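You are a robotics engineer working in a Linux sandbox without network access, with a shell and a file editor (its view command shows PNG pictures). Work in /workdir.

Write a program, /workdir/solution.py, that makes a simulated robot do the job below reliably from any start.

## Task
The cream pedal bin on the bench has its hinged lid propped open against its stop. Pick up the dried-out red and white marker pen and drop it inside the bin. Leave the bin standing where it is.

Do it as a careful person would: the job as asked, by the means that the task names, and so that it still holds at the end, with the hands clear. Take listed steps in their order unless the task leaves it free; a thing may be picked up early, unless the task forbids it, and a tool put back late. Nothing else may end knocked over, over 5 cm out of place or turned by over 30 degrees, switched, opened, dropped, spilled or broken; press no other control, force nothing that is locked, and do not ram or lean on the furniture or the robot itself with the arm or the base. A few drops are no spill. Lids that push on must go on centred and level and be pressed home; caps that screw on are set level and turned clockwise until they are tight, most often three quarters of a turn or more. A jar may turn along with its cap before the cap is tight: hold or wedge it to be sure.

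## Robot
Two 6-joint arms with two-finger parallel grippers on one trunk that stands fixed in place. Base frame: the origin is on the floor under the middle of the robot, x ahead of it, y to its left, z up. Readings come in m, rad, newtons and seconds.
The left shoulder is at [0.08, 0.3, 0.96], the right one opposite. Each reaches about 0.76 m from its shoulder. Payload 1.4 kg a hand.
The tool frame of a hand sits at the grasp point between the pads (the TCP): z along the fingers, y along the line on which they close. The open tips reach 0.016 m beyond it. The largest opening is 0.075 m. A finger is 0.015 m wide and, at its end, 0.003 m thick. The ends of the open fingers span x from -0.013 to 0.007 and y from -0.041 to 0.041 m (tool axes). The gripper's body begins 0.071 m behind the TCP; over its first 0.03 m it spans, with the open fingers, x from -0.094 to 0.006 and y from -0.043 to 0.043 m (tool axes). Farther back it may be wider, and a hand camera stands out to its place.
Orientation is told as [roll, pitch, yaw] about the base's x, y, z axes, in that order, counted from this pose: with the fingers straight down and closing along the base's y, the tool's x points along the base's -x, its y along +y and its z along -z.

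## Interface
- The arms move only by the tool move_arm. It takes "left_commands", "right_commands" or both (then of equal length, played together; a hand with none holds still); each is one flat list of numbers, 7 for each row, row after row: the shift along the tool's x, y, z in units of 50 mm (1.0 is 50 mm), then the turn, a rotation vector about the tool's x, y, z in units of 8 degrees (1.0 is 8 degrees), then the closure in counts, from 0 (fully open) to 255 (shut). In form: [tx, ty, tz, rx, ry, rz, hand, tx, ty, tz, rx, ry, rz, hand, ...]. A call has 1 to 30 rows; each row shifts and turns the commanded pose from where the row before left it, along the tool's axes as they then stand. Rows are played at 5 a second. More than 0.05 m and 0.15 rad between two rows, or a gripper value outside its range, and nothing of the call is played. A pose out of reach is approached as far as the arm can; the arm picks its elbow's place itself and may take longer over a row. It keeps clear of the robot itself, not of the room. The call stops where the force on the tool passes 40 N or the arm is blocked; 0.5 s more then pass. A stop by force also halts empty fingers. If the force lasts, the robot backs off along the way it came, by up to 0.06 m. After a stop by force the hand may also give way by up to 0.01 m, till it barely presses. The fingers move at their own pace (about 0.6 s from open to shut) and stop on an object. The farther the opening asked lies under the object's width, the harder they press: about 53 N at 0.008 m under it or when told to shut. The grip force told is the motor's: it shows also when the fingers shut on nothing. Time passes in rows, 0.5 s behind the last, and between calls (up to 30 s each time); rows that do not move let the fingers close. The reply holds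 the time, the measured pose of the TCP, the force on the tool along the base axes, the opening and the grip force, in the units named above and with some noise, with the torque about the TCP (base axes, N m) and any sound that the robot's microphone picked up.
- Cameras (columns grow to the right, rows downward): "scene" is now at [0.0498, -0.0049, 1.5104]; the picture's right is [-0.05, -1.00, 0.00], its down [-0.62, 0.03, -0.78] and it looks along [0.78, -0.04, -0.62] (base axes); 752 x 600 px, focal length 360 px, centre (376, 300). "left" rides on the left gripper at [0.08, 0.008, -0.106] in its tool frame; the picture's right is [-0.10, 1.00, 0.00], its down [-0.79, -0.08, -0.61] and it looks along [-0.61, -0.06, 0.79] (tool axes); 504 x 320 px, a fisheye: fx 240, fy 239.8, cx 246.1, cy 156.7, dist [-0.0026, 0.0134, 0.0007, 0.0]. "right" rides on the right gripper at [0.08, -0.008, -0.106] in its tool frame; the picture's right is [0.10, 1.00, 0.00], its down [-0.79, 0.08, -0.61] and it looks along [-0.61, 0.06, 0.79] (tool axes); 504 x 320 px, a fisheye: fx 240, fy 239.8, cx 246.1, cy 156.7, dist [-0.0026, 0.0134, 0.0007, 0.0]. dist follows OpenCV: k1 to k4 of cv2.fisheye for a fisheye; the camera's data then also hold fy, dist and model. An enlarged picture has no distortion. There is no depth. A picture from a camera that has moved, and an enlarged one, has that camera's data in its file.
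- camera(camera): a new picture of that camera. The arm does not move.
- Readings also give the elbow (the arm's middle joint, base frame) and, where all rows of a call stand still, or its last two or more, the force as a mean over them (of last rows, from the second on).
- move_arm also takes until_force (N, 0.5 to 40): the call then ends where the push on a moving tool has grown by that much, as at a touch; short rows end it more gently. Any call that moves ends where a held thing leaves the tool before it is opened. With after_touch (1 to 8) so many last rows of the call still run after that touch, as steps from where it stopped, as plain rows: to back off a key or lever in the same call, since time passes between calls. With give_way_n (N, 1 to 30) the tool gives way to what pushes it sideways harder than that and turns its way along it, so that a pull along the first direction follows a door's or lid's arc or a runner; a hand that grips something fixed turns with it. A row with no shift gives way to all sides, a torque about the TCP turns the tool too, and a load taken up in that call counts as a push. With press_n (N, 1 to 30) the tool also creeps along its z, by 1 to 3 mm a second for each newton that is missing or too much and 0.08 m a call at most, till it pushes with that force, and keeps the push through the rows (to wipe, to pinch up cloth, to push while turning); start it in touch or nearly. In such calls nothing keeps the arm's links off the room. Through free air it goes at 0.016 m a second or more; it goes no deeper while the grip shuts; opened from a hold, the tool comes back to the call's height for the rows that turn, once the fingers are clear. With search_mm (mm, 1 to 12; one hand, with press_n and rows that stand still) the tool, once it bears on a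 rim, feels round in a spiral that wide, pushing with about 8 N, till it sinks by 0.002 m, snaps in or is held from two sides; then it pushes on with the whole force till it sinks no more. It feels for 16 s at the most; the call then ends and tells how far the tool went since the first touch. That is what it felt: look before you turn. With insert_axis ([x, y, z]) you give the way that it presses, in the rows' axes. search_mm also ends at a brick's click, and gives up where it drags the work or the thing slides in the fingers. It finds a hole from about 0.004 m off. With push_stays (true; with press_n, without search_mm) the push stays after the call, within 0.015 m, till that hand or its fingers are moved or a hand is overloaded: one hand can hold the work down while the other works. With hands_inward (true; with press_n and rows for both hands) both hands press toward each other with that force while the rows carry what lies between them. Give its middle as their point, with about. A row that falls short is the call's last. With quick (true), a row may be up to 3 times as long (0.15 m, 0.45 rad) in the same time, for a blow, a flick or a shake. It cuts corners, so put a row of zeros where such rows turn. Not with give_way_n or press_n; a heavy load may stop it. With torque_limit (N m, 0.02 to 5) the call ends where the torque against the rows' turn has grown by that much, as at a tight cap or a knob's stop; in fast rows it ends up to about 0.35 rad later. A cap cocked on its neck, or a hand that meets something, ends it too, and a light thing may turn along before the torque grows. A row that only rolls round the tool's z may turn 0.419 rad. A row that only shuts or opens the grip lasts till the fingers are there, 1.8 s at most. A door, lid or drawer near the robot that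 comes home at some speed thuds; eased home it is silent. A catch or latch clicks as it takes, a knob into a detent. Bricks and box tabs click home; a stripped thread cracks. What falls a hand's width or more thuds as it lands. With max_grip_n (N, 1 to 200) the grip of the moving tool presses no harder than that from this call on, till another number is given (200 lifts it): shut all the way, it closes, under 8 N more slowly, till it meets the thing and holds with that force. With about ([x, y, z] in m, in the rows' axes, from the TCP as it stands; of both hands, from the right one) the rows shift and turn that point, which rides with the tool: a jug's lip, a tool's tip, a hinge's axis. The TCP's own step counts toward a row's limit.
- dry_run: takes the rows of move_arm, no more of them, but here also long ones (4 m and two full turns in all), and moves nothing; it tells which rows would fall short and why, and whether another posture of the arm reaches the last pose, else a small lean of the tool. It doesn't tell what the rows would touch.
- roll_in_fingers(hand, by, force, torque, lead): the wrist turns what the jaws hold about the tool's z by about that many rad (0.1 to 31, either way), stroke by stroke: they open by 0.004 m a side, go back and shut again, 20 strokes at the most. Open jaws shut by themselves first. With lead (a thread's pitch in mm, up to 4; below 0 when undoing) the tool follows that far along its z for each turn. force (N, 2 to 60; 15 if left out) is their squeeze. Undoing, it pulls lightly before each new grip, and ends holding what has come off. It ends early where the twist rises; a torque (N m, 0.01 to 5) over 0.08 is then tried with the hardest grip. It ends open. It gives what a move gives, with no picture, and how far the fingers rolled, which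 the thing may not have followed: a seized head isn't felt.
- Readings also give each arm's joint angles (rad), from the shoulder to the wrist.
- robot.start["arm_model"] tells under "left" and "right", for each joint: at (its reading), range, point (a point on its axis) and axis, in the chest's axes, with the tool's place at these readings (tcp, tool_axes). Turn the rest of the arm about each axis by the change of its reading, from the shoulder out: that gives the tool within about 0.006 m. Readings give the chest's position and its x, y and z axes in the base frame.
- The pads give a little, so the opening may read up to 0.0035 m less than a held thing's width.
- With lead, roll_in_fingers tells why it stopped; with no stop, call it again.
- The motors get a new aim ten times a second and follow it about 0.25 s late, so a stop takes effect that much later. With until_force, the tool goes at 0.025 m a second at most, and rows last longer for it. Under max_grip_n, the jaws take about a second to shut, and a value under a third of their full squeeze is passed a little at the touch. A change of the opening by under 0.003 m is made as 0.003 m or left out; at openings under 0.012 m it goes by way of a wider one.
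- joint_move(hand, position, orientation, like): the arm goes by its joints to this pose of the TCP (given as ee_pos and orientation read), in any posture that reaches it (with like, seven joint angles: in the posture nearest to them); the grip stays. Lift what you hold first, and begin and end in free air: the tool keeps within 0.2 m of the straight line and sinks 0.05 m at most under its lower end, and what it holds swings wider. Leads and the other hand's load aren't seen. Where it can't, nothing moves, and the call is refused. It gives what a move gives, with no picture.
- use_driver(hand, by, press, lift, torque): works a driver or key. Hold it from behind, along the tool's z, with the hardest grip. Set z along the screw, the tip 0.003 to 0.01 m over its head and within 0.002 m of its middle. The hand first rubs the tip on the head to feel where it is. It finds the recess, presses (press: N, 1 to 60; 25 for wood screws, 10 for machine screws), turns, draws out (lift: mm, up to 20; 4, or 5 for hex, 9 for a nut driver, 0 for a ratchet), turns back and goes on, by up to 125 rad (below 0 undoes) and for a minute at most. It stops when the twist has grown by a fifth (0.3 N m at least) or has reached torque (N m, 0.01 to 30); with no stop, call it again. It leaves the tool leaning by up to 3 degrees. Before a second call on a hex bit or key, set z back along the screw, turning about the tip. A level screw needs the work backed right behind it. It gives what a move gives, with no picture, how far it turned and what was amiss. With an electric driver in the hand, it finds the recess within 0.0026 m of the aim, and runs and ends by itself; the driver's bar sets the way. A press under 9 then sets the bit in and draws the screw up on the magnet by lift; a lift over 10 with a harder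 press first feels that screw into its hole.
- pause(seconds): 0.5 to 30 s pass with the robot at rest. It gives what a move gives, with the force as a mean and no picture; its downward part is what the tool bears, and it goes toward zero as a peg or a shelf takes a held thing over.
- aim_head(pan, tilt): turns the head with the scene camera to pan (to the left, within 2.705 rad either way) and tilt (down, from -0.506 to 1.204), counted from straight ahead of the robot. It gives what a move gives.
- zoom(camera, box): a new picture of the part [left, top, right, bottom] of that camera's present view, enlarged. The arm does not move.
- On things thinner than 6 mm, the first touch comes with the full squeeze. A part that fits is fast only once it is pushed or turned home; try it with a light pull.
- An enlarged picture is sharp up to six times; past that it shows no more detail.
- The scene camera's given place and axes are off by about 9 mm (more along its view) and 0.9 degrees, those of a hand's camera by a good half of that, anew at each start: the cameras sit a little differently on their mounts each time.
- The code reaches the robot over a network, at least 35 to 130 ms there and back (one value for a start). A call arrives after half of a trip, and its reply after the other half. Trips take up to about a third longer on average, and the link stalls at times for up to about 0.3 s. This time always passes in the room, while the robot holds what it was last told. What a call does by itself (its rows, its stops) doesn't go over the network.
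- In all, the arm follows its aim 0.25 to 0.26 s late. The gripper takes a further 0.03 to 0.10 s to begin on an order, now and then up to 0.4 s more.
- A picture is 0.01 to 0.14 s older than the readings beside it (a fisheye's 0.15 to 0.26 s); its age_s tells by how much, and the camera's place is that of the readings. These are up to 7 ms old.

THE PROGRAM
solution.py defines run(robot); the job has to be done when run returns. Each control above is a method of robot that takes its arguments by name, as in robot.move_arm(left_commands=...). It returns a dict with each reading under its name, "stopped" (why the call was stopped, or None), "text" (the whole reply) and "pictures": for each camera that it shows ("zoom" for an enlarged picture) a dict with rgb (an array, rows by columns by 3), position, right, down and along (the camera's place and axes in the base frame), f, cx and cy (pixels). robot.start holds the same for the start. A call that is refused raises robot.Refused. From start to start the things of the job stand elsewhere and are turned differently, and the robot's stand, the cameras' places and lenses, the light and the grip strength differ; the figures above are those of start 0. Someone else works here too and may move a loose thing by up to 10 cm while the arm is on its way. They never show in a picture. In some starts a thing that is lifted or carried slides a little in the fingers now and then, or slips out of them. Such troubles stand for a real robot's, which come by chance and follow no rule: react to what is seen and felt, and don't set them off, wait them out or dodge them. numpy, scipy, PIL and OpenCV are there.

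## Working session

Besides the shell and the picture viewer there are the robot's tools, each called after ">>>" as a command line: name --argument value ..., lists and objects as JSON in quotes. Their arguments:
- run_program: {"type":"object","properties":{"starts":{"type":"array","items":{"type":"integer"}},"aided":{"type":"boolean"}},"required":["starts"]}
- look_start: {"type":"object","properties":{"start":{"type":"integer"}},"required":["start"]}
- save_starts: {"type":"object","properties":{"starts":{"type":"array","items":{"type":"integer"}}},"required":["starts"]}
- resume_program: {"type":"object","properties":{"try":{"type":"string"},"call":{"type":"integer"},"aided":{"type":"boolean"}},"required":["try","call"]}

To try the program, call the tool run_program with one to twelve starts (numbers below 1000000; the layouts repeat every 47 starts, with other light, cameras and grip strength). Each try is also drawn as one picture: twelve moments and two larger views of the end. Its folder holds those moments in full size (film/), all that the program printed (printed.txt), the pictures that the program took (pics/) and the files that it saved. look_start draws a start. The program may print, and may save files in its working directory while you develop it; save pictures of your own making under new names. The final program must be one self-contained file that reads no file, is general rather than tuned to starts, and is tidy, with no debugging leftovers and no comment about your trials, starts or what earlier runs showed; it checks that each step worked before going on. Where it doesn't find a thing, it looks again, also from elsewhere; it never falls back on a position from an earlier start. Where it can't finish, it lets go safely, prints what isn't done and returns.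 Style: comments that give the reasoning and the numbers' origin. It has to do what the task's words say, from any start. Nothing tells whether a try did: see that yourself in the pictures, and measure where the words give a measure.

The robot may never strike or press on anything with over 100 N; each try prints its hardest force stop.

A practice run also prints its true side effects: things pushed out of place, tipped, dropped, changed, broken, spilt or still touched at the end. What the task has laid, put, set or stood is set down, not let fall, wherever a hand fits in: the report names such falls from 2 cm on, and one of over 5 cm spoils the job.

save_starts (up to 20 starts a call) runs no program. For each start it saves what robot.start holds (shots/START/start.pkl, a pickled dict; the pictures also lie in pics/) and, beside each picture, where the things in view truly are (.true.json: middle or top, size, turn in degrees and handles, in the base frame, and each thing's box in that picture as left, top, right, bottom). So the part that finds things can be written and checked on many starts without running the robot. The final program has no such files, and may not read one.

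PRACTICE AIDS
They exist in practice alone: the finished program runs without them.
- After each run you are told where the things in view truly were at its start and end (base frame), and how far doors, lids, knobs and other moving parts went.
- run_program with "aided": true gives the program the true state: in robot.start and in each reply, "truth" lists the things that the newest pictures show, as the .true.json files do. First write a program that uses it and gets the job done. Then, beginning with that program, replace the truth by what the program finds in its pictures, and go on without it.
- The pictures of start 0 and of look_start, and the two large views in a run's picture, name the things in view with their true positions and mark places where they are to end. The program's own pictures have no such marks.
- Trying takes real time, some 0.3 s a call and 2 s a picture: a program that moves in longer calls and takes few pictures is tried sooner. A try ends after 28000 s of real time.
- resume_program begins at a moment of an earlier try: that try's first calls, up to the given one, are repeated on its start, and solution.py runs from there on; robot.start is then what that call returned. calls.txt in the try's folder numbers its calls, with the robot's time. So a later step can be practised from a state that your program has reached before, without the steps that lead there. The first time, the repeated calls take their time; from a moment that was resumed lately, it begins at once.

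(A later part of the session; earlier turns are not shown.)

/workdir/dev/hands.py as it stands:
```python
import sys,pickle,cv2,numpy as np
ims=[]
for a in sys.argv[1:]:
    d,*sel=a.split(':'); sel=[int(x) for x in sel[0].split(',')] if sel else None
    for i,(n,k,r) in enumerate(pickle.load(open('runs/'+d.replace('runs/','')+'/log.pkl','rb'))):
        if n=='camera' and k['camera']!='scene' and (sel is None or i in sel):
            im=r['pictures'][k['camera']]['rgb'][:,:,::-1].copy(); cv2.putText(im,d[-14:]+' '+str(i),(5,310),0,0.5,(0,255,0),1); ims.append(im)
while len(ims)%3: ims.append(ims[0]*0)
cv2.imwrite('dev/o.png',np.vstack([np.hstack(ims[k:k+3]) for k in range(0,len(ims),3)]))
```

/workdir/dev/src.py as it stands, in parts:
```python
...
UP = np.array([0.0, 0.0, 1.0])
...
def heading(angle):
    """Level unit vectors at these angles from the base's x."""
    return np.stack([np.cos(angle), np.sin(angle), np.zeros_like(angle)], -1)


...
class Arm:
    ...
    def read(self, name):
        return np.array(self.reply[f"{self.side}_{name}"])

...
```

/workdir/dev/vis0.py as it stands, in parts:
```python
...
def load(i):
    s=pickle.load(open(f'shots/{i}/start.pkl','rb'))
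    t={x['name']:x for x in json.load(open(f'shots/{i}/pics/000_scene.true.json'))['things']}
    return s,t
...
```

```bash
cd /workdir && cat > dev/trace.py <<'E'
import pickle,sys
exec(open('dev/src.py').read()+open('dev/dbg.py').read())
for d in sys.argv[1:]:
    d,a,b=(d+':0:999').split(':')[:3]; print(d); pen=None
    for i,(n,k,r) in enumerate(pickle.load(open(f'runs/{d}/log.pkl','rb'))):
        t=[x for x in r.get('truth') or [] if x['name']=='marker pen']
        if t: pen=t[0]
        if not int(a)<=i<=int(b): continue
        if n=='move_arm':
            p=np.array(r['left_ee_pos']); ax=heading(np.radians(pen['yaw'])); c=list(k.values())[0]
            print(i,'t',r['time'],'rows',len(c)//7,'g',c[-1],'pos',p,'rel',(np.array([ax,np.cross(UP,ax),UP])@(p-pen['centre'])*1e3).round(0),'w',r['left_grip_width'],r['left_grasp_force'],'F',r['left_contact_force'][2],r.get('heard') or '',(r['stopped'] or '')[:30])
        else: print(i,n,k.get('camera'),t and (t[0]['centre'],t[0]['yaw'],t[0]['tilt']))
E
python dev/trace.py 020_start71:15:26 020_start71:36:54 020_start73:4:15 020_start73:20:34; python dev/hands.py 020_start73 020_start60 020_start61:13,20,22; grep -ho "stopped[^']*" runs/*/printed.txt | sed 's/[0-9.]\+/N/g' | sort | uniq -c
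```

```text
020_start71
15 t 28.0 rows 7 g 78.0 pos [0.4847 0.1626 0.9143] rel [69. 17. 45.] w 0.0519 0.1 F 0.9  
16 camera left ([0.542, 0.205, 0.869], -157.0, 0)
17 t 30.3 rows 8 g 78.0 pos [0.5082 0.1836 0.8893] rel [39.  6. 20.] w 0.0519 0.0 F 0.3  
18 t 31.5 rows 3 g 78.0 pos [0.5106 0.1823 0.8866] rel [38.  9. 18.] w 0.0519 0.0 F 1.4  
19 t 32.7 rows 3 g 78.0 pos [0.5104 0.1822 0.8849] rel [38.  9. 16.] w 0.0518 0.0 F 4.2  
20 t 34.9 rows 8 g 255.0 pos [0.5129 0.1831 0.8802] rel [35.  7. 11.] w 0.0167 49.1 F 4.1  
21 t 37.2 rows 9 g 255.0 pos [0.4618 0.1518 0.9268] rel [53. 19. 58.] w 0.0 40.3 F 0.2  stopped in row 8 (left hand): 
22 t 39.5 rows 6 g 78.0 pos [0.4616 0.152  0.9268] rel [53. 19. 58.] w 0.0521 0.2 F -1.3  
23 t 44.0 rows 19 g 78.0 pos [0.3034 0.5512 1.0026] rel [  73. -410.  134.] w 0.0521 0.2 F -1.3  
24 joint_move None ([0.506, 0.187, 0.869], -161.0, 18)
25 camera scene ([0.506, 0.187, 0.869], -161.0, 18)
26 zoom scene ([0.506, 0.187, 0.869], -161.0, 18)
020_start71
36 zoom scene ([0.506, 0.187, 0.869], -161.0, 18)
37 t 70.3 rows 19 g 78.0 pos [0.4776 0.1367 0.9379] rel [43. 38. 69.] w 0.0521 0.2 F -0.9  
38 camera left ([0.506, 0.187, 0.869], -161.0, 18)
39 t 73.6 rows 11 g 78.0 pos [0.4201 0.1407 0.9124] rel [96. 16. 43.] w 0.0521 0.1 F 1.3  
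40 camera left ([0.506, 0.187, 0.869], -161.0, 18)
41 t 75.7 rows 7 g 78.0 pos [0.4353 0.1551 0.8883] rel [77.  7. 19.] w 0.0521 0.1 F 1.1  
42 t 76.8 rows 3 g 78.0 pos [0.4357 0.1552 0.8824] rel [77.  7. 13.] w 0.0521 0.0 F 1.6  
43 t 78.0 rows 3 g 78.0 pos [0.4352 0.1553 0.8774] rel [77.  7.  8.] w 0.0521 0.1 F 0.7  
44 t 79.2 rows 3 g 78.0 pos [0.4366 0.1547 0.8745] rel [76.  8.  6.] w 0.0521 0.1 F 2.2  
45 t 80.4 rows 3 g 78.0 pos [0.4359 0.1549 0.868 ] rel [77.  8. -1.] w 0.0521 0.2 F 1.6  
46 t 82.6 rows 8 g 255.0 pos [0.4364 0.1551 0.8631] rel [77. -2. -6.] w 0.0172 52.0 F 2.4  
47 t 85.0 rows 9 g 255.0 pos [0.3927 0.1269 0.9277] rel [81.  1.  9.] w 0.016 51.8 F -3.3  
48 t 90.0 rows 21 g 255.0 pos [0.6326 0.1097 1.2988] rel [ 68.  -9. -33.] w 0.0155 50.0 F -1.1  
49 camera left ([0.699, 0.094, 1.332], 174.0, 73)
50 camera scene ([0.699, 0.094, 1.332], 174.0, 73)
51 t 92.6 rows 14 g 255.0 pos [0.5832 0.0042 1.3078] rel [-89.  58. 414.] w 0.0 40.3 F -4.1 thud stopped in row 8 (left hand): 
52 t 94.6 rows 6 g 78.0 pos [0.581  0.0056 1.3132] rel [-91.  57. 419.] w 0.0522 0.0 F -2.5  
53 t 100.9 rows 28 g 78.0 pos [0.3075 0.5511 1.0116] rel [-698.  125.  118.] w 0.0522 0.1 F 0.7  
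54 joint_move None ([0.583, -0.102, 0.894], -57.0, 90)
020_start73
4 t 10.4 rows 19 g 78.0 pos [0.4933 0.1641 0.9372] rel [96. -6. 68.] w 0.0522 0.1 F 0.0  
5 camera left ([0.565, 0.1, 0.869], 142.0, 0)
6 t 12.7 rows 6 g 78.0 pos [0.507  0.147  0.9048] rel [75. -1. 36.] w 0.0522 0.0 F -0.6  
7 camera left ([0.565, 0.1, 0.869], 142.0, 0)
8 t 15.2 rows 9 g 78.0 pos [0.5346 0.1219 0.875 ] rel [37.  1.  6.] w 0.0522 0.0 F 0.4  
9 t 16.5 rows 3 g 78.0 pos [0.5359 0.1214 0.8718] rel [36.  1.  3.] w 0.0522 0.1 F 0.2  
10 t 17.7 rows 3 g 78.0 pos [0.5397 0.1204 0.871 ] rel [32. -0.  2.] w 0.0522 0.2 F 2.4  
11 t 19.0 rows 3 g 78.0 pos [0.5399 0.1206 0.8708] rel [32. -1.  2.] w 0.0522 0.1 F 5.2  
12 t 21.6 rows 8 g 255.0 pos [0.5422 0.1188 0.8707] rel [32. -1.  2.] w 0.0189 51.0 F 3.9  
13 t 23.7 rows 9 g 255.0 pos [0.5089 0.1483 0.9144] rel [47. -5. 45.] w 0.0 43.4 F 0.3  stopped in row 6 (left hand): 
14 t 25.9 rows 6 g 78.0 pos [0.5089 0.1483 0.9144] rel [47. -5. 45.] w 0.0518 0.1 F 1.5  
15 t 30.7 rows 20 g 78.0 pos [0.3039 0.5496 0.9975] rel [ 453. -202.  129.] w 0.0518 0.1 F -1.4  
020_start73
20 t 38.9 rows 6 g 78.0 pos [0.483  0.1501 0.9061] rel [69.  9. 37.] w 0.0518 0.0 F 0.1  
21 camera left ([0.544, 0.116, 0.869], 143.0, 0)
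22 t 41.1 rows 7 g 78.0 pos [0.5069 0.1404 0.8799] rel [44.  3. 11.] w 0.0518 0.1 F 0.5  
23 t 42.4 rows 3 g 78.0 pos [0.509  0.1399 0.8791] rel [42.  2. 10.] w 0.0518 0.0 F 0.6  
24 t 43.6 rows 3 g 78.0 pos [0.5119 0.1386 0.8771] rel [39.  1.  8.] w 0.0518 0.1 F 1.5  
25 t 44.9 rows 3 g 78.0 pos [0.511  0.1382 0.8717] rel [40.  2.  3.] w 0.0518 0.1 F 1.0  
26 t 46.1 rows 3 g 78.0 pos [0.512  0.1388 0.8668] rel [39.  1. -2.] w 0.0518 0.1 F 1.6  
27 t 48.4 rows 8 g 255.0 pos [0.5091 0.1347 0.8676] rel [40. -3. -0.] w 0.0166 50.9 F 6.4  
28 t 50.8 rows 9 g 255.0 pos [0.4637 0.1556 0.9335] rel [40. -2.  0.] w 0.0166 51.2 F -0.6  
29 t 56.0 rows 22 g 255.0 pos [0.65   0.1275 1.294 ] rel [ 21.  -3. -37.] w 0.0166 51.2 F -2.7  
30 camera left ([0.669, 0.119, 1.331], 164.0, 71)
31 camera scene ([0.669, 0.119, 1.331], 164.0, 71)
32 t 59.8 rows 14 g 255.0 pos [ 0.5428 -0.0669  1.3076] rel [ 21.  -8. -36.] w 0.0166 50.6 F -2.4  
33 camera left ([0.555, -0.086, 1.344], 143.0, 72)
34 t 61.6 rows 5 g 255.0 pos [ 0.5463 -0.0697  1.289 ] rel [ 23.  -8. -35.] w 0.0166 51.7 F -1.0  
      1 stopped
      3 stopped (stopped in row N (left hand): the held thing left the tool; the commanded pose is now the measured one)N
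      2 stopped in row N (left hand): the force on the tool changed by as much as was asked; the commanded pose now lies on the row
      3 stopped in row N (left hand): the held thing left the tool; the commanded pose is now the measured one
      3 stopped in row N (left hand): the held thing left the tool; the commanded pose is now the measured one [
```

View /workdir/dev/o.png

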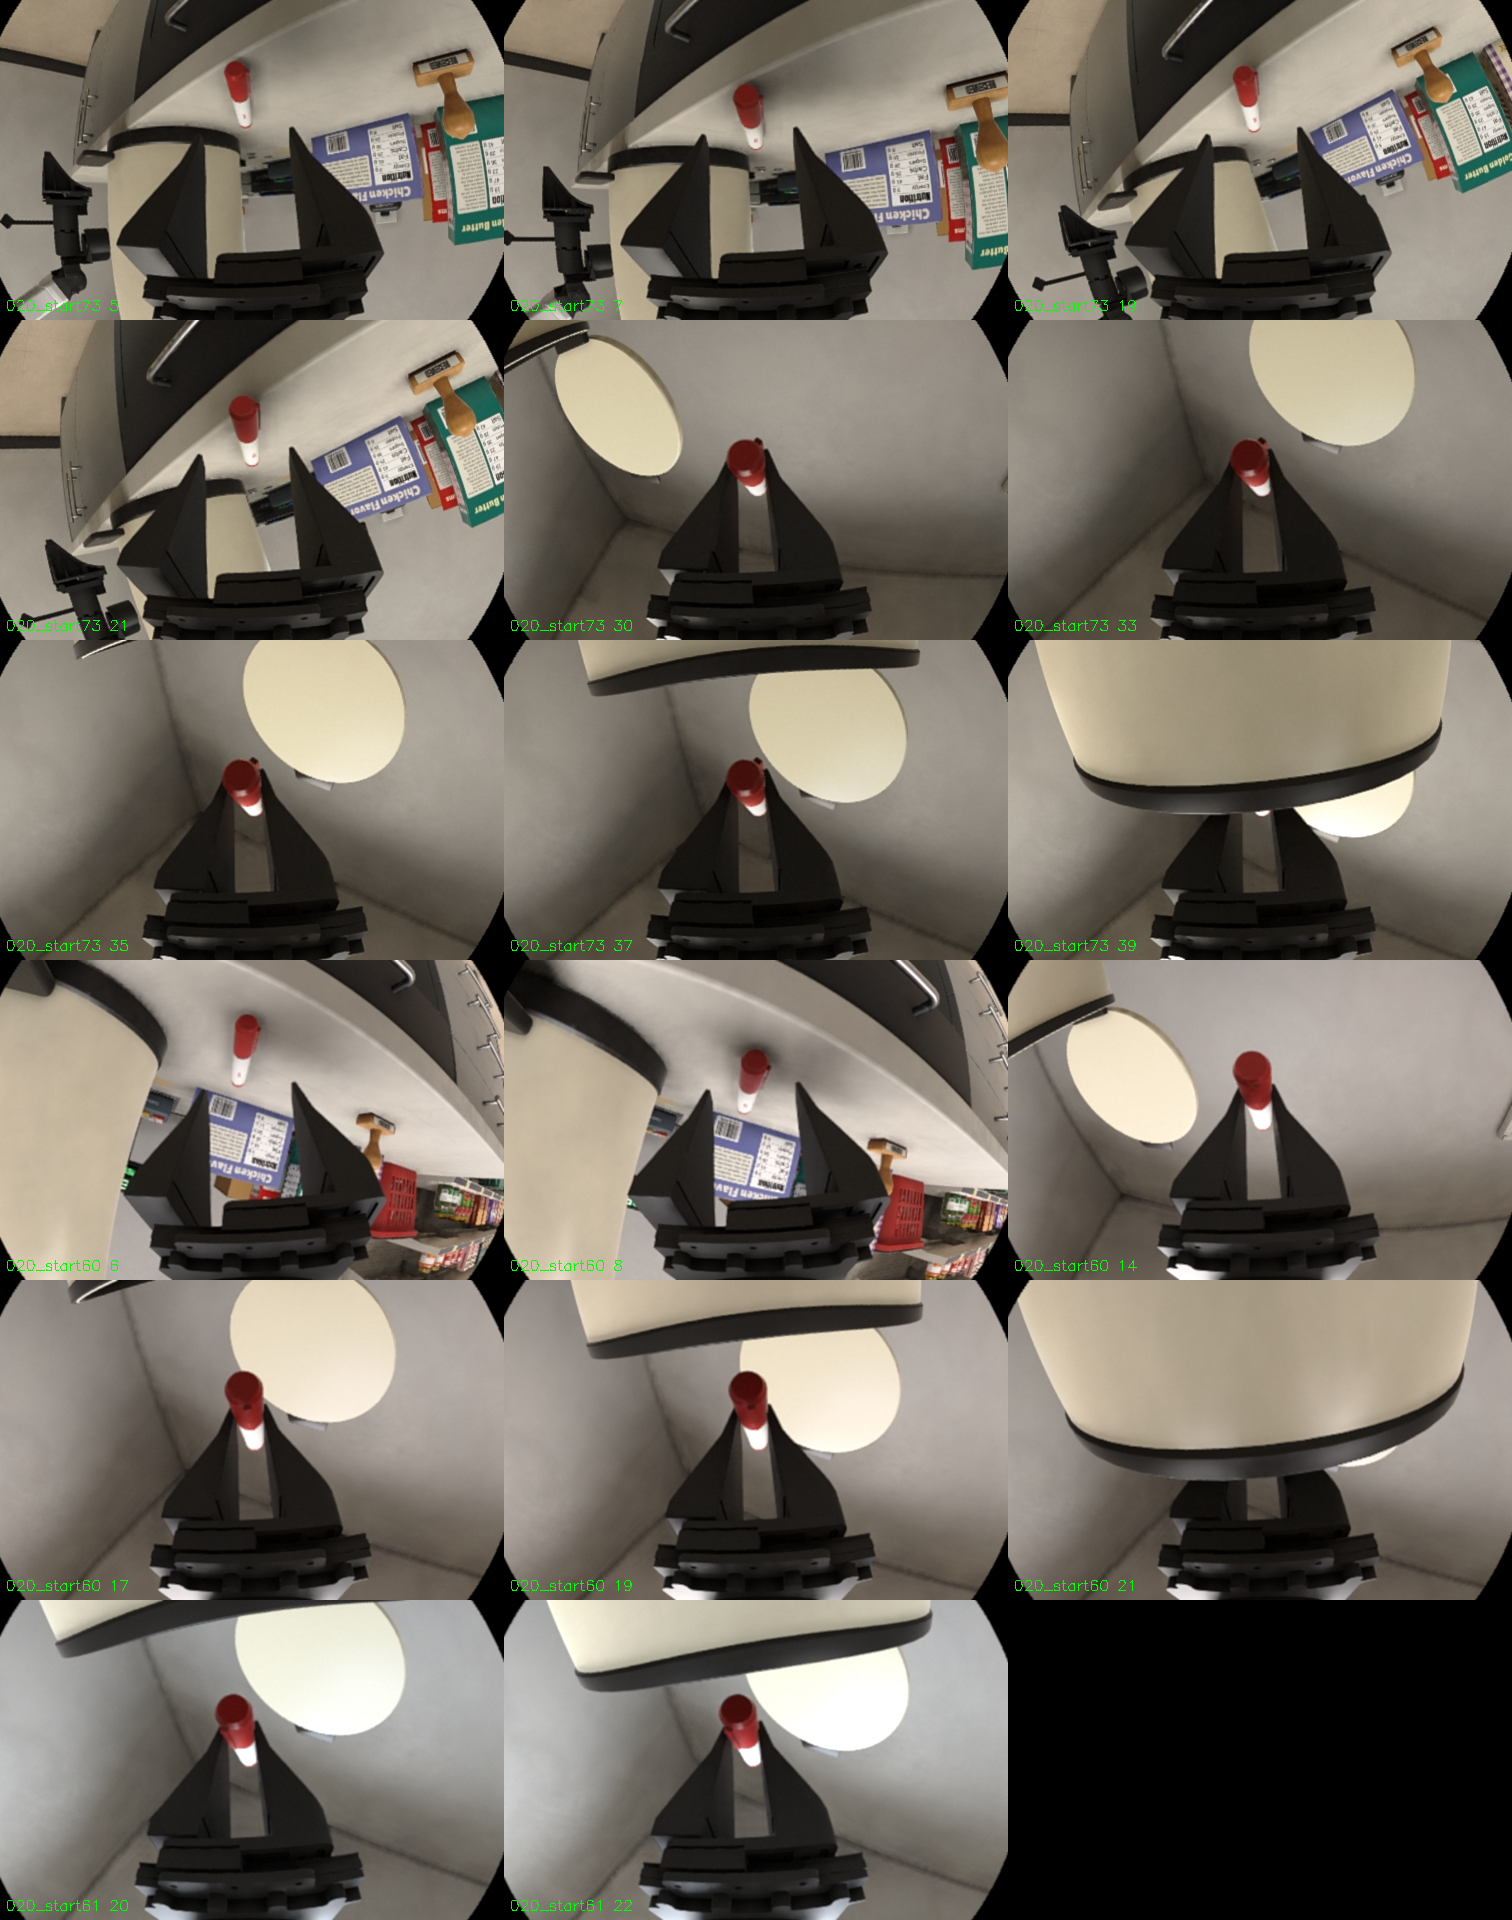

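```bash
cd /workdir; wc dev/src.py; sed -n 1,420p dev/src.py
```

```text
  925  6315 47983 dev/src.py
"""Pick up the red and white marker pen and drop it into the open pedal bin.

The scene camera finds the bin, the pen and whatever else stands on the bench. The arm on the pen's side hovers over
the pen and measures it anew with the hand camera, since the readings of these soft arms are some degrees off. It
feels for the bench and grips. The bin is tall and nearly at arm's length, so the hand comes over it level, with the
pen upright; from there it measures the rim and lets go low over the mouth. Whatever goes wrong raises Setback: the
arm withdraws, and the job is taken up again from a fresh look.

Lengths are in metres and angles in radians, in the base frame unless said otherwise. A pen is a pair of its middle
and its axis, a unit vector toward the cap; "held" is such a pair in the tool frame. Bodies that must keep clear of
things are modelled as balls, rows of [x, y, z, radius].
"""
import copy
import itertools

import cv2
import numpy as np
from scipy import ndimage
from scipy.optimize import least_squares
from scipy.spatial.transform import Rotation

UP = np.array([0.0, 0.0, 1.0])

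# Measured sizes of the bench, the pen and the bin. Where they stand is always taken from the pictures.
BENCH_Z = 0.86
PEN_HALF, PEN_RADIUS = 0.0675, 0.009
RED_LENGTHS = np.array([0.047, 0.009])  # the cap, and the plug at the other end of the white barrel
PEN_Z = BENCH_Z + PEN_RADIUS
RIM_Z, BIN_RADIUS, MOUTH_RADIUS = BENCH_Z + 0.35, 0.125, 0.114
# The bin has a black band round its rim and one round its foot; these are the heights where they meet the cream.
BAND_RADIUS, RIM_BAND_Z, FOOT_BAND_Z = 0.123, BENCH_Z + 0.343, BENCH_Z + 0.036

# From the robot's description: the largest opening, the fingertips beyond the TCP, the camera in the tool frame.
MAX_OPENING, TIP = 0.075, 0.016
HAND_CAMERA = np.array([0.08, 0, -0.106])
OPENING = 0.052  # leaves 17 mm on either side of the pen, and keeps the hand slim among other things
HOVER = 0.075  # back along the fingers from the grasp; from there the hand camera has the whole pen in view


class Setback(Exception):
    """A step did not work; the job is taken up again from a fresh look."""


def turn(axes, *angles):
    """Matrices of turns about the named moving axes; the angles may be arrays."""
    return Rotation.from_euler(axes, np.stack(np.broadcast_arrays(*angles), -1)).as_matrix()


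def heading(angle):
    """Level unit vectors at these angles from the base's x."""
    return np.stack([np.cos(angle), np.sin(angle), np.zeros_like(angle)], -1)


def bearing(v):
    return np.arctan2(v[..., 1], v[..., 0])


def norm(v):
    return np.linalg.norm(v, axis=-1)


def grid(*values):
    """All combinations of the values, as one flat array for each."""
    return [a.ravel() for a in np.meshgrid(*values, indexing="ij")]


def chain(a, b, radius, count):
    """A row of balls from a to b."""
    return np.c_[np.linspace(a, b, count), np.full(count, radius)]


# ---------------------------------------------------------------- pictures

class View:
    """A picture with its camera's geometry."""

    def __init__(self, picture):
        # The brighter half of every picture is mostly grey bench, wall and floor. Scaling that to 1 in each channel
        # takes out brightness and colour cast, so all levels below are relative to this grey.
        rgb = picture["rgb"].astype(np.float32) + 1
        grey = rgb.mean(2)
        self.rgb = rgb / np.median(rgb[grey > np.percentile(grey, 55)], axis=0)
        self.grey = self.rgb.mean(2)
        self.origin = np.array(picture["position"], float)
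        self.axes = np.column_stack([picture["right"], picture["down"], picture["along"]])
        self.focal = np.array([picture["f"], picture.get("fy", picture["f"])])
        self.centre = np.array([picture["cx"], picture["cy"]])
        self.dist = picture["dist"] if picture.get("model") == "fisheye" else None

    def _stretch(self, angle):
        return 1 + sum(k * angle ** (2 * i + 2) for i, k in enumerate(self.dist))

    def project(self, points):
        local = (points - self.origin) @ self.axes
        side = np.maximum(norm(local[..., :2]), 1e-9)
        if self.dist is None:
            scale = 1 / np.maximum(local[..., 2], 1e-3)
        else:
            angle = np.arctan2(side, local[..., 2])
            scale = angle * self._stretch(angle) / side
        return local[..., :2] * scale[..., None] * self.focal + self.centre

    def rays(self, pixels):
        xy = (np.asarray(pixels, float) - self.centre) / self.focal
        side = np.maximum(norm(xy), 1e-9)[..., None]
        angle = np.arctan(side)
        if self.dist is not None:
            for _ in range(6):
                angle = side / self._stretch(angle)
        return np.concatenate([xy / side * np.sin(angle), np.cos(angle)], -1) @ self.axes.T

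    def on_level(self, pixels, z):
        """Where the pixels' rays come down to the height z."""
        rays = self.rays(pixels)
        return self.origin + rays * ((z - self.origin[2]) / np.minimum(rays[..., 2:], -1e-3))

    def sample(self, image, points, outside=0.0):
        """The image's values where these points show."""
        pixels = self.project(points)
        return ndimage.map_coordinates(image, [pixels[..., 1], pixels[..., 0]], order=1, cval=outside)

    def nudged(self, error, pivot=None):
        """This view with its camera raised by error[0] and tilted about the base's x and y by error[1:]."""
        pivot = self.origin if pivot is None else pivot
        tilt = Rotation.from_rotvec([*error[1:], 0]).as_matrix()
        other = copy.copy(self)
        other.origin = pivot + tilt @ (self.origin - pivot) + error[0] * UP
        other.axes = tilt @ self.axes
        return other


def reddish(rgb):
    """Red above about equal green and blue, which tells it from wood, cardboard and orange."""
    r, g, b = rgb.transpose(2, 0, 1)
    return np.abs(g - b) < 0.35 * (r - g)


def red_mask(view):
    """Clearly red pixels: by ratio in shadow, by difference where gloss or blur adds white."""
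    r, g, _ = view.rgb.transpose(2, 0, 1)
    return reddish(view.rgb) & ((r > 1.6 * g) | (r - g > 0.28)) & (r > 0.25)


def red_ends(view, ends):
    """For a pen with cap and plug at these two points: its axis, how far from its middle the two red patches seem to
    lie, and their areas in pixels. An end that faces the camera shows its disc; one that faces away is partly hidden.
    """
    axis = (ends[0] - ends[1]) / norm(ends[0] - ends[1])
    sights = ends - view.origin
    away = (sights @ axis) / norm(sights) * [1, -1]
    sideways = np.sqrt(1 - away ** 2)
    areas = PEN_RADIUS * (2 * RED_LENGTHS * sideways + np.pi * PEN_RADIUS * np.maximum(-away, 0))
    reaches = PEN_HALF - RED_LENGTHS / 2 + np.pi / 4 * PEN_RADIUS * np.maximum(away, 0) / sideways
    return axis, reaches, areas * (view.focal[0] / norm(sights)) ** 2


def find_pen(view, slack, bare):
    """The pixels of cap and plug, or None: two red patches of the right sizes, as far apart as the pen is long (give
    or take the share slack), with white between them, and with at least the share bare of one side bare bench.
    """
    red = np.float32(red_mask(view))
    white = view.rgb.min(2)
    _, _, stats, middles = cv2.connectedComponentsWithStats(np.uint8(red))
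    patches = [k for k in range(1, len(stats)) if stats[k, cv2.CC_STAT_AREA] >= 3]
    places = view.on_level(middles, PEN_Z)
    best, best_cost = None, 1.0
    for pair in map(list, itertools.permutations(patches, 2)):
        cap, plug = ends = places[pair]
        if not PEN_HALF < norm(cap - plug) < 2.7 * PEN_HALF:
            continue
        axis, reaches, areas = red_ends(view, ends)
        stretch = abs(norm(cap - plug) / reaches.sum() - 1)
        # The plug is only a few pixels from afar, so its area may be off by a larger factor than the cap's.
        odd = np.abs(np.log(stats[pair, cv2.CC_STAT_AREA] / areas)) / np.log([2.5, 6])
        if stretch > slack or odd.max() > 1:
            continue
        line = np.linspace(plug, cap, 21)
        sides = line + np.outer([-0.028, 0.028], np.cross(UP, axis))[:, None]  # beyond the pen and its shadow
        ground = view.sample(white, sides)
        barrel = np.mean(view.sample(white, line[4:13]) > max(0.7 * np.percentile(ground, 60), 0.3))
        cost = stretch + 0.4 * odd.sum() + (1 - barrel) + 3 * np.mean(view.sample(red, sides))
        if barrel > 0.55 and np.mean(ground > 0.75, axis=1).max() >= bare and cost < best_cost:
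            best, best_cost = middles[pair], cost
    DBG.cost = best_cost
    return best


def pen_pose(view, pixels):
    ends = view.on_level(pixels, PEN_Z)
    axis, reaches, _ = red_ends(view, ends)
    return ends.mean(0) - axis * (reaches[0] - reaches[1]) / 2, axis


def pen_from_scene(view):
    """The pen, or None. Packages have red and white print too, but no bare bench beside it."""
    pixels = find_pen(view, slack=0.2, bare=0.75)
    return None if pixels is None else pen_pose(view, pixels)


def pen_from_hand(view, tcp):
    """The pen as it lies relative to the hand, or None. Fingers and their shadow may cover the bench beside it."""
    pixels = find_pen(view, slack=0.35, bare=0)
    if pixels is None:
        return None

    # The pen's known length shows how the hand is off its reading. Each term is scaled by its likely size: the
    # hand is some millimetres off in height, and tilted about the TCP by some degrees.
    def misfit(error):
        corrected = view.nudged(error, tcp)
        ends = corrected.on_level(pixels, PEN_Z)
        too_long = norm(ends[0] - ends[1]) - red_ends(corrected, ends)[1].sum()
        return np.r_[too_long / 0.002, error[0] / 0.006, error[1:] / 0.05]

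    return pen_pose(view.nudged(least_squares(misfit, np.zeros(3), x_scale=0.01).x, tcp), pixels)


def pen_from_cap(view, expected):
    """The pen from its cap alone, or None, for when the barrel or a finger hides the plug. The largest circle in the
    cap's outline is its nearest part, and the circle's size gives the distance. The axis stays as expected.
    """
    middle, axis = expected
    reach = np.clip((view.origin - middle) @ axis, PEN_HALF - RED_LENGTHS[0] + PEN_RADIUS, PEN_HALF - PEN_RADIUS)
    radii = ndimage.distance_transform_edt(ndimage.binary_fill_holes(red_mask(view)))
    rows, columns = np.nonzero((radii > 5) & (radii == ndimage.maximum_filter(radii, 21)))
    if not len(rows):
        return None
    distances = PEN_RADIUS * view.focal[0] / radii[rows, columns]
    middles = view.origin + view.rays(np.c_[columns, rows]) * distances[:, None] - reach * axis
    DBG.note('  by cap')
    return np.r_[middles[norm(middles - middle).argmin(), :2], PEN_Z], axis


def pen_in_fingers(view, tcp, axes, held):
    """How the pen is held now, as it may slide along itself. Its end on the camera's side is red whichever end it is,
    so the outline is followed as far as it stays red. If too little of it shows, held is kept.
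    """
    middle, axis = held
    down = axis * np.sign(axis[0])
    face = np.cross(down, [0, 1, 0])
    red = cv2.morphologyEx(np.float32(red_mask(view)), cv2.MORPH_OPEN, np.ones((3, 3)))
    slides = np.arange(-0.03, 0.06, 0.001)
    edge = middle + (PEN_HALF + slides[:, None]) * down + 0.8 * PEN_RADIUS * face
    across = np.outer([-0.004, 0, 0.004], [0, 1, 0])[:, None]
    covered = view.sample(red, tcp + (edge + across) @ axes.T).max(0) > 0.5
    return held if covered.sum() < 5 else (middle + slides[covered].max() * down, axis)


def rim_from_hand(view, expected):
    """Where the bin's axis is relative to the hand, with the rim's height over RIM_Z as its z, or None.

    The camera hangs under the level hand, just below the rim, and sees it as the widest dark band. The band's ends
    are tangents to a circle of known radius, so the angle between them gives the distance.
    """
    bearings = bearing(expected - view.origin) + np.radians(np.arange(-65, 65, 0.25))
    slopes = np.arange(-0.15, 0.6, 0.005)
    rays = heading(bearings)[:, None] + slopes[:, None] * UP
    grey = view.sample(view.grey, view.origin + rays, outside=np.nan)
    grey[rays @ view.axes[:, 2] < np.cos(np.radians(60)) * norm(rays)] = np.nan  # the fisheye's black corners
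    regions, count = ndimage.label(ndimage.binary_opening(grey < 0.5 * np.nanmedian(grey), np.ones((5, 5))))
    if not count:
        return None
    band = regions == 1 + np.argmax([box[0].stop - box[0].start for box in ndimage.find_objects(regions)])
    columns = np.flatnonzero(band.any(1))
    if len(columns) < 100 or columns[0] < 8 or columns[-1] >= len(bearings) - 8:
        return None
    ends = []
    for column, outward in ((columns[0], -1), (columns[-1], 1)):
        row = round(np.flatnonzero(band[column]).mean())
        if np.isnan(grey[column + 6 * outward, max(row - 6, 0):row + 7]).any():
            return None  # the picture ends there, not the band
        ends.append((bearings[column], slopes[row]))
    (right, slope_right), (left, slope_left) = ends
    half = (left - right) / 2
    middle = view.origin + BIN_RADIUS / np.sin(half) * heading((left + right) / 2)
    middle[2] += BIN_RADIUS / np.tan(half) * (slope_left + slope_right) / 2 - (RIM_BAND_Z + RIM_Z) / 2
    return middle


def find_mouth(view):
    """The bin's axis roughly, or None: seen from above at the rim's height, a dark disc with a light wall before it."""
    step = 0.005
    xs, ys = np.arange(0.2, 1.1, step), np.arange(-0.8, 0.8, step)
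    top = view.sample(view.grey, np.stack(np.broadcast_arrays(xs[:, None], ys, RIM_Z), -1), outside=0.5)
    k = np.arange(-44, 45) * step
    radius = np.hypot(k[:, None], k)
    mouth = radius < MOUTH_RADIUS - 0.006
    wall = (np.hypot(k[:, None] + 0.055, k) < 0.11) & (radius > BIN_RADIUS + 0.025)
    score = (cv2.filter2D(np.float32(top < 0.35), -1, mouth / mouth.sum())
             * cv2.filter2D(np.float32(top > 0.65), -1, wall / wall.sum()))
    i, j = np.unravel_index(score.argmax(), score.shape)
    return np.array([xs[i], ys[j], 0]) if score[i, j] > 0.78 else None


def band_edge(view, middle, z, way, span):
    """Pixels where the bin's cream front turns black, sought up (way 1) or down (-1) within span of the height z."""
    around = bearing(view.origin - middle) + np.radians(np.linspace(-72, 72, 49))
    heights = z + way * np.arange(-span, span, 0.001)
    points = middle + BAND_RADIUS * heading(around)[:, None] + heights[:, None] * UP
    edge = []
    for levels, pixels in zip(view.sample(view.grey, points), view.project(points)):
        cream = np.median(levels[:8])
        halfway = 0.62 * cream  # the bands show at about a quarter of the cream's level
        k = np.argmax(levels < halfway)
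        if k > 0 and cream > 0.5 and levels.min() < 0.5 * cream:
            part = (levels[k - 1] - halfway) / (levels[k - 1] - levels[k])
            edge.append(pixels[k - 1] + part * (pixels[k] - pixels[k - 1]))
    return np.reshape(edge, (-1, 2))


def find_bin(view):
    """The bin's axis and the camera's error (for View.nudged), or None. The two bands are circles of known size, one
    over the other, so they also tell part of how the camera sits on its mount (some 9 mm and 0.9 degrees in all).
    """
    middle = find_mouth(view)
    if middle is None:
        return None

    def misfit(x):
        off = [norm(view.nudged(x[2:]).on_level(edge, z)[:, :2] - x[:2]) - BAND_RADIUS for edge, z in edges]
        return np.r_[np.concatenate(off) / 0.002, x[2] / 0.007, x[3:] / 0.009]

    x = np.r_[middle[:2], np.zeros(3)]
    for span in (0.045, 0.02):
        edges = [(band_edge(view.nudged(x[2:]), np.r_[x[:2], 0], z, way, span), z)
                 for z, way in ((RIM_BAND_Z, 1), (FOOT_BAND_Z, -1))]
        x = least_squares(misfit, x, loss="cauchy", x_scale=0.01).x
    if np.sum(np.abs(misfit(x)[:-3]) < 1) < 45:  # about half of the 98 points sought must fit
        return None
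    return np.r_[x[:2], 0], x[2:]


# ---------------------------------------------------------------- obstacles

class Room:
    """What the arm has to keep clear of: the bin with its lid and pedal, and the other things on the bench.

    There is no depth, so a cell counts as filled where it and all cells under it show as something other than bench.
    That errs on the safe side, behind things.
    """

    CELL = 0.01
    CORNER = np.array([0.2, -0.8, BENCH_Z + 0.005])
    SHAPE = (85, 160, 40)

    def __init__(self, view, bin_middle, pen):
        self.bin = bin_middle
        self.offset = np.zeros(3)  # where the hand camera sees things, less where the scene camera does

        # A strip beside the bin gives the bench's colour, and its front edge where the dark underside begins.
        # The top's front face shows as 0.025 more of bench.
        back = np.arange(0, 0.4, 0.005)
        beside = bin_middle + np.stack(np.broadcast_arrays(-back[:, None], np.arange(0.15, 0.45, 0.01), BENCH_Z), -1)
        strip = np.stack([view.sample(view.rgb[..., c], beside) for c in range(3)], -1)
        bench = np.median(strip[:12], axis=(0, 1))
        self.edge = bin_middle[0] - back[np.argmax(np.median(strip.mean(2), axis=1) < 0.6 * bench.mean())] + 0.025

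        # Things are coloured, darker than a shadow, or have edges. The pen itself is no obstacle.
        colour = cv2.GaussianBlur(view.rgb / np.float32(bench), (0, 0), 1.0)
        high, low = colour.max(2), colour.min(2)
        contrast = cv2.morphologyEx(colour.mean(2), cv2.MORPH_GRADIENT, np.ones((3, 3)))
        thing = np.uint8((low < 0.72 * high) | (high < 0.45) | (contrast > 0.15))
        if pen is not None:
            ends = view.project(pen[0] + np.outer([-PEN_HALF, PEN_HALF], pen[1])).round().astype(int)
            width = int(0.032 * view.focal[0] / norm(pen[0] - view.origin)) + 4
            own = cv2.line(np.zeros_like(thing), tuple(ends[0]), tuple(ends[1]), 1, width) > 0
            thing[own & (reddish(colour) | (low > 0.72 * high))] = 0
        # Small bench-coloured islands are white labels on things.
        thing = cv2.morphologyEx(thing, cv2.MORPH_CLOSE, np.ones((7, 7)))
        _, regions, stats, _ = cv2.connectedComponentsWithStats(1 - thing, connectivity=4)
        thing |= stats[regions, cv2.CC_STAT_AREA] < (0.15 * view.focal[0]) ** 2

        # Apart from the bin, whose shape is known, nothing in reach is taller than the 0.24 of a cracker box.
        cells = self.CORNER + self.CELL * np.moveaxis(np.indices(self.SHAPE), 0, -1)
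        solid = np.logical_and.accumulate(view.sample(np.float32(thing), cells) > 0.3, axis=2)
        solid &= (cells[..., 0] > self.edge + 0.015) & (cells[..., 2] < BENCH_Z + 0.24)
        solid &= norm(cells[..., :2] - bin_middle[:2]) > BIN_RADIUS + 0.015
        self.distance = (ndimage.distance_transform_edt(~solid) - 0.5) * self.CELL

    def shifted(self, offset):
        other = copy.copy(self)
        other.offset = offset
        return other

    def clearance(self, balls, hollow=False):
        """The smallest gap between each set of balls and anything; if hollow, they may dip into the bin's mouth."""
        points, radii = balls[..., :3] - self.offset, balls[..., 3]
        index = np.moveaxis((points - self.CORNER) / self.CELL, -1, 0)
        things = ndimage.map_coordinates(self.distance, index, order=1, mode="nearest")
        x, y, z = np.moveaxis(points - self.bin, -1, 0)
        out, over = np.hypot(x, y) - BIN_RADIUS, z - RIM_Z
        if hollow:
            out = np.maximum(out, MOUTH_RADIUS - np.hypot(x, y))
        body = np.hypot(np.maximum(out, 0), np.maximum(over, 0)) + np.minimum(np.maximum(out, over), 0)
        # The lid stands up behind the mouth and the pedal juts out in front; their boxes allow for a turned bin.
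        lid = norm(np.maximum(np.stack([0.1 - x, np.abs(y) - 0.16, -over], -1), 0))
        pedal = norm(np.maximum(np.stack([np.abs(x + 0.15) - 0.03, np.abs(y) - 0.07, z - BENCH_Z - 0.045], -1), 0))
        return (np.min([things, body, lid, pedal], 0) - radii).min(-1)


# ---------------------------------------------------------------- the arm

def hand_balls(opening):
    """The hand in the tool frame, from the robot's description and its looks: on either side a finger's two edges
    and the slide and housing behind it; then the motor, the camera's bracket and the camera.
    """
    half = opening / 2
    side = np.vstack([
        chain((0.004, half + 0.001, 0.013), (0.002, half + 0.018, -0.062), 0.004, 6),
        chain((-0.010, half + 0.001, 0.013), (-0.082, half + 0.018, -0.062), 0.004, 7),
        chain((-0.002, half + 0.014, -0.066), (-0.08, half + 0.014, -0.066), 0.01, 5),
        chain((-0.003, 0.034, -0.082), (-0.085, 0.034, -0.082), 0.012, 5)])
    return np.vstack([side, side * [1, -1, 1, 1],
                      [[-0.085, 0, -0.09, 0.018]],
                      chain((-0.044, 0, -0.105), (-0.044, 0, -0.18), 0.033, 4),
                      chain((0.0, 0, -0.137), (0.06, 0, -0.124), 0.009, 4),
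                      [[0.089, 0, -0.118, 0.021]]])


def loaded_balls(held, opening=2 * PEN_RADIUS):
    """The hand with the pen in it."""
```

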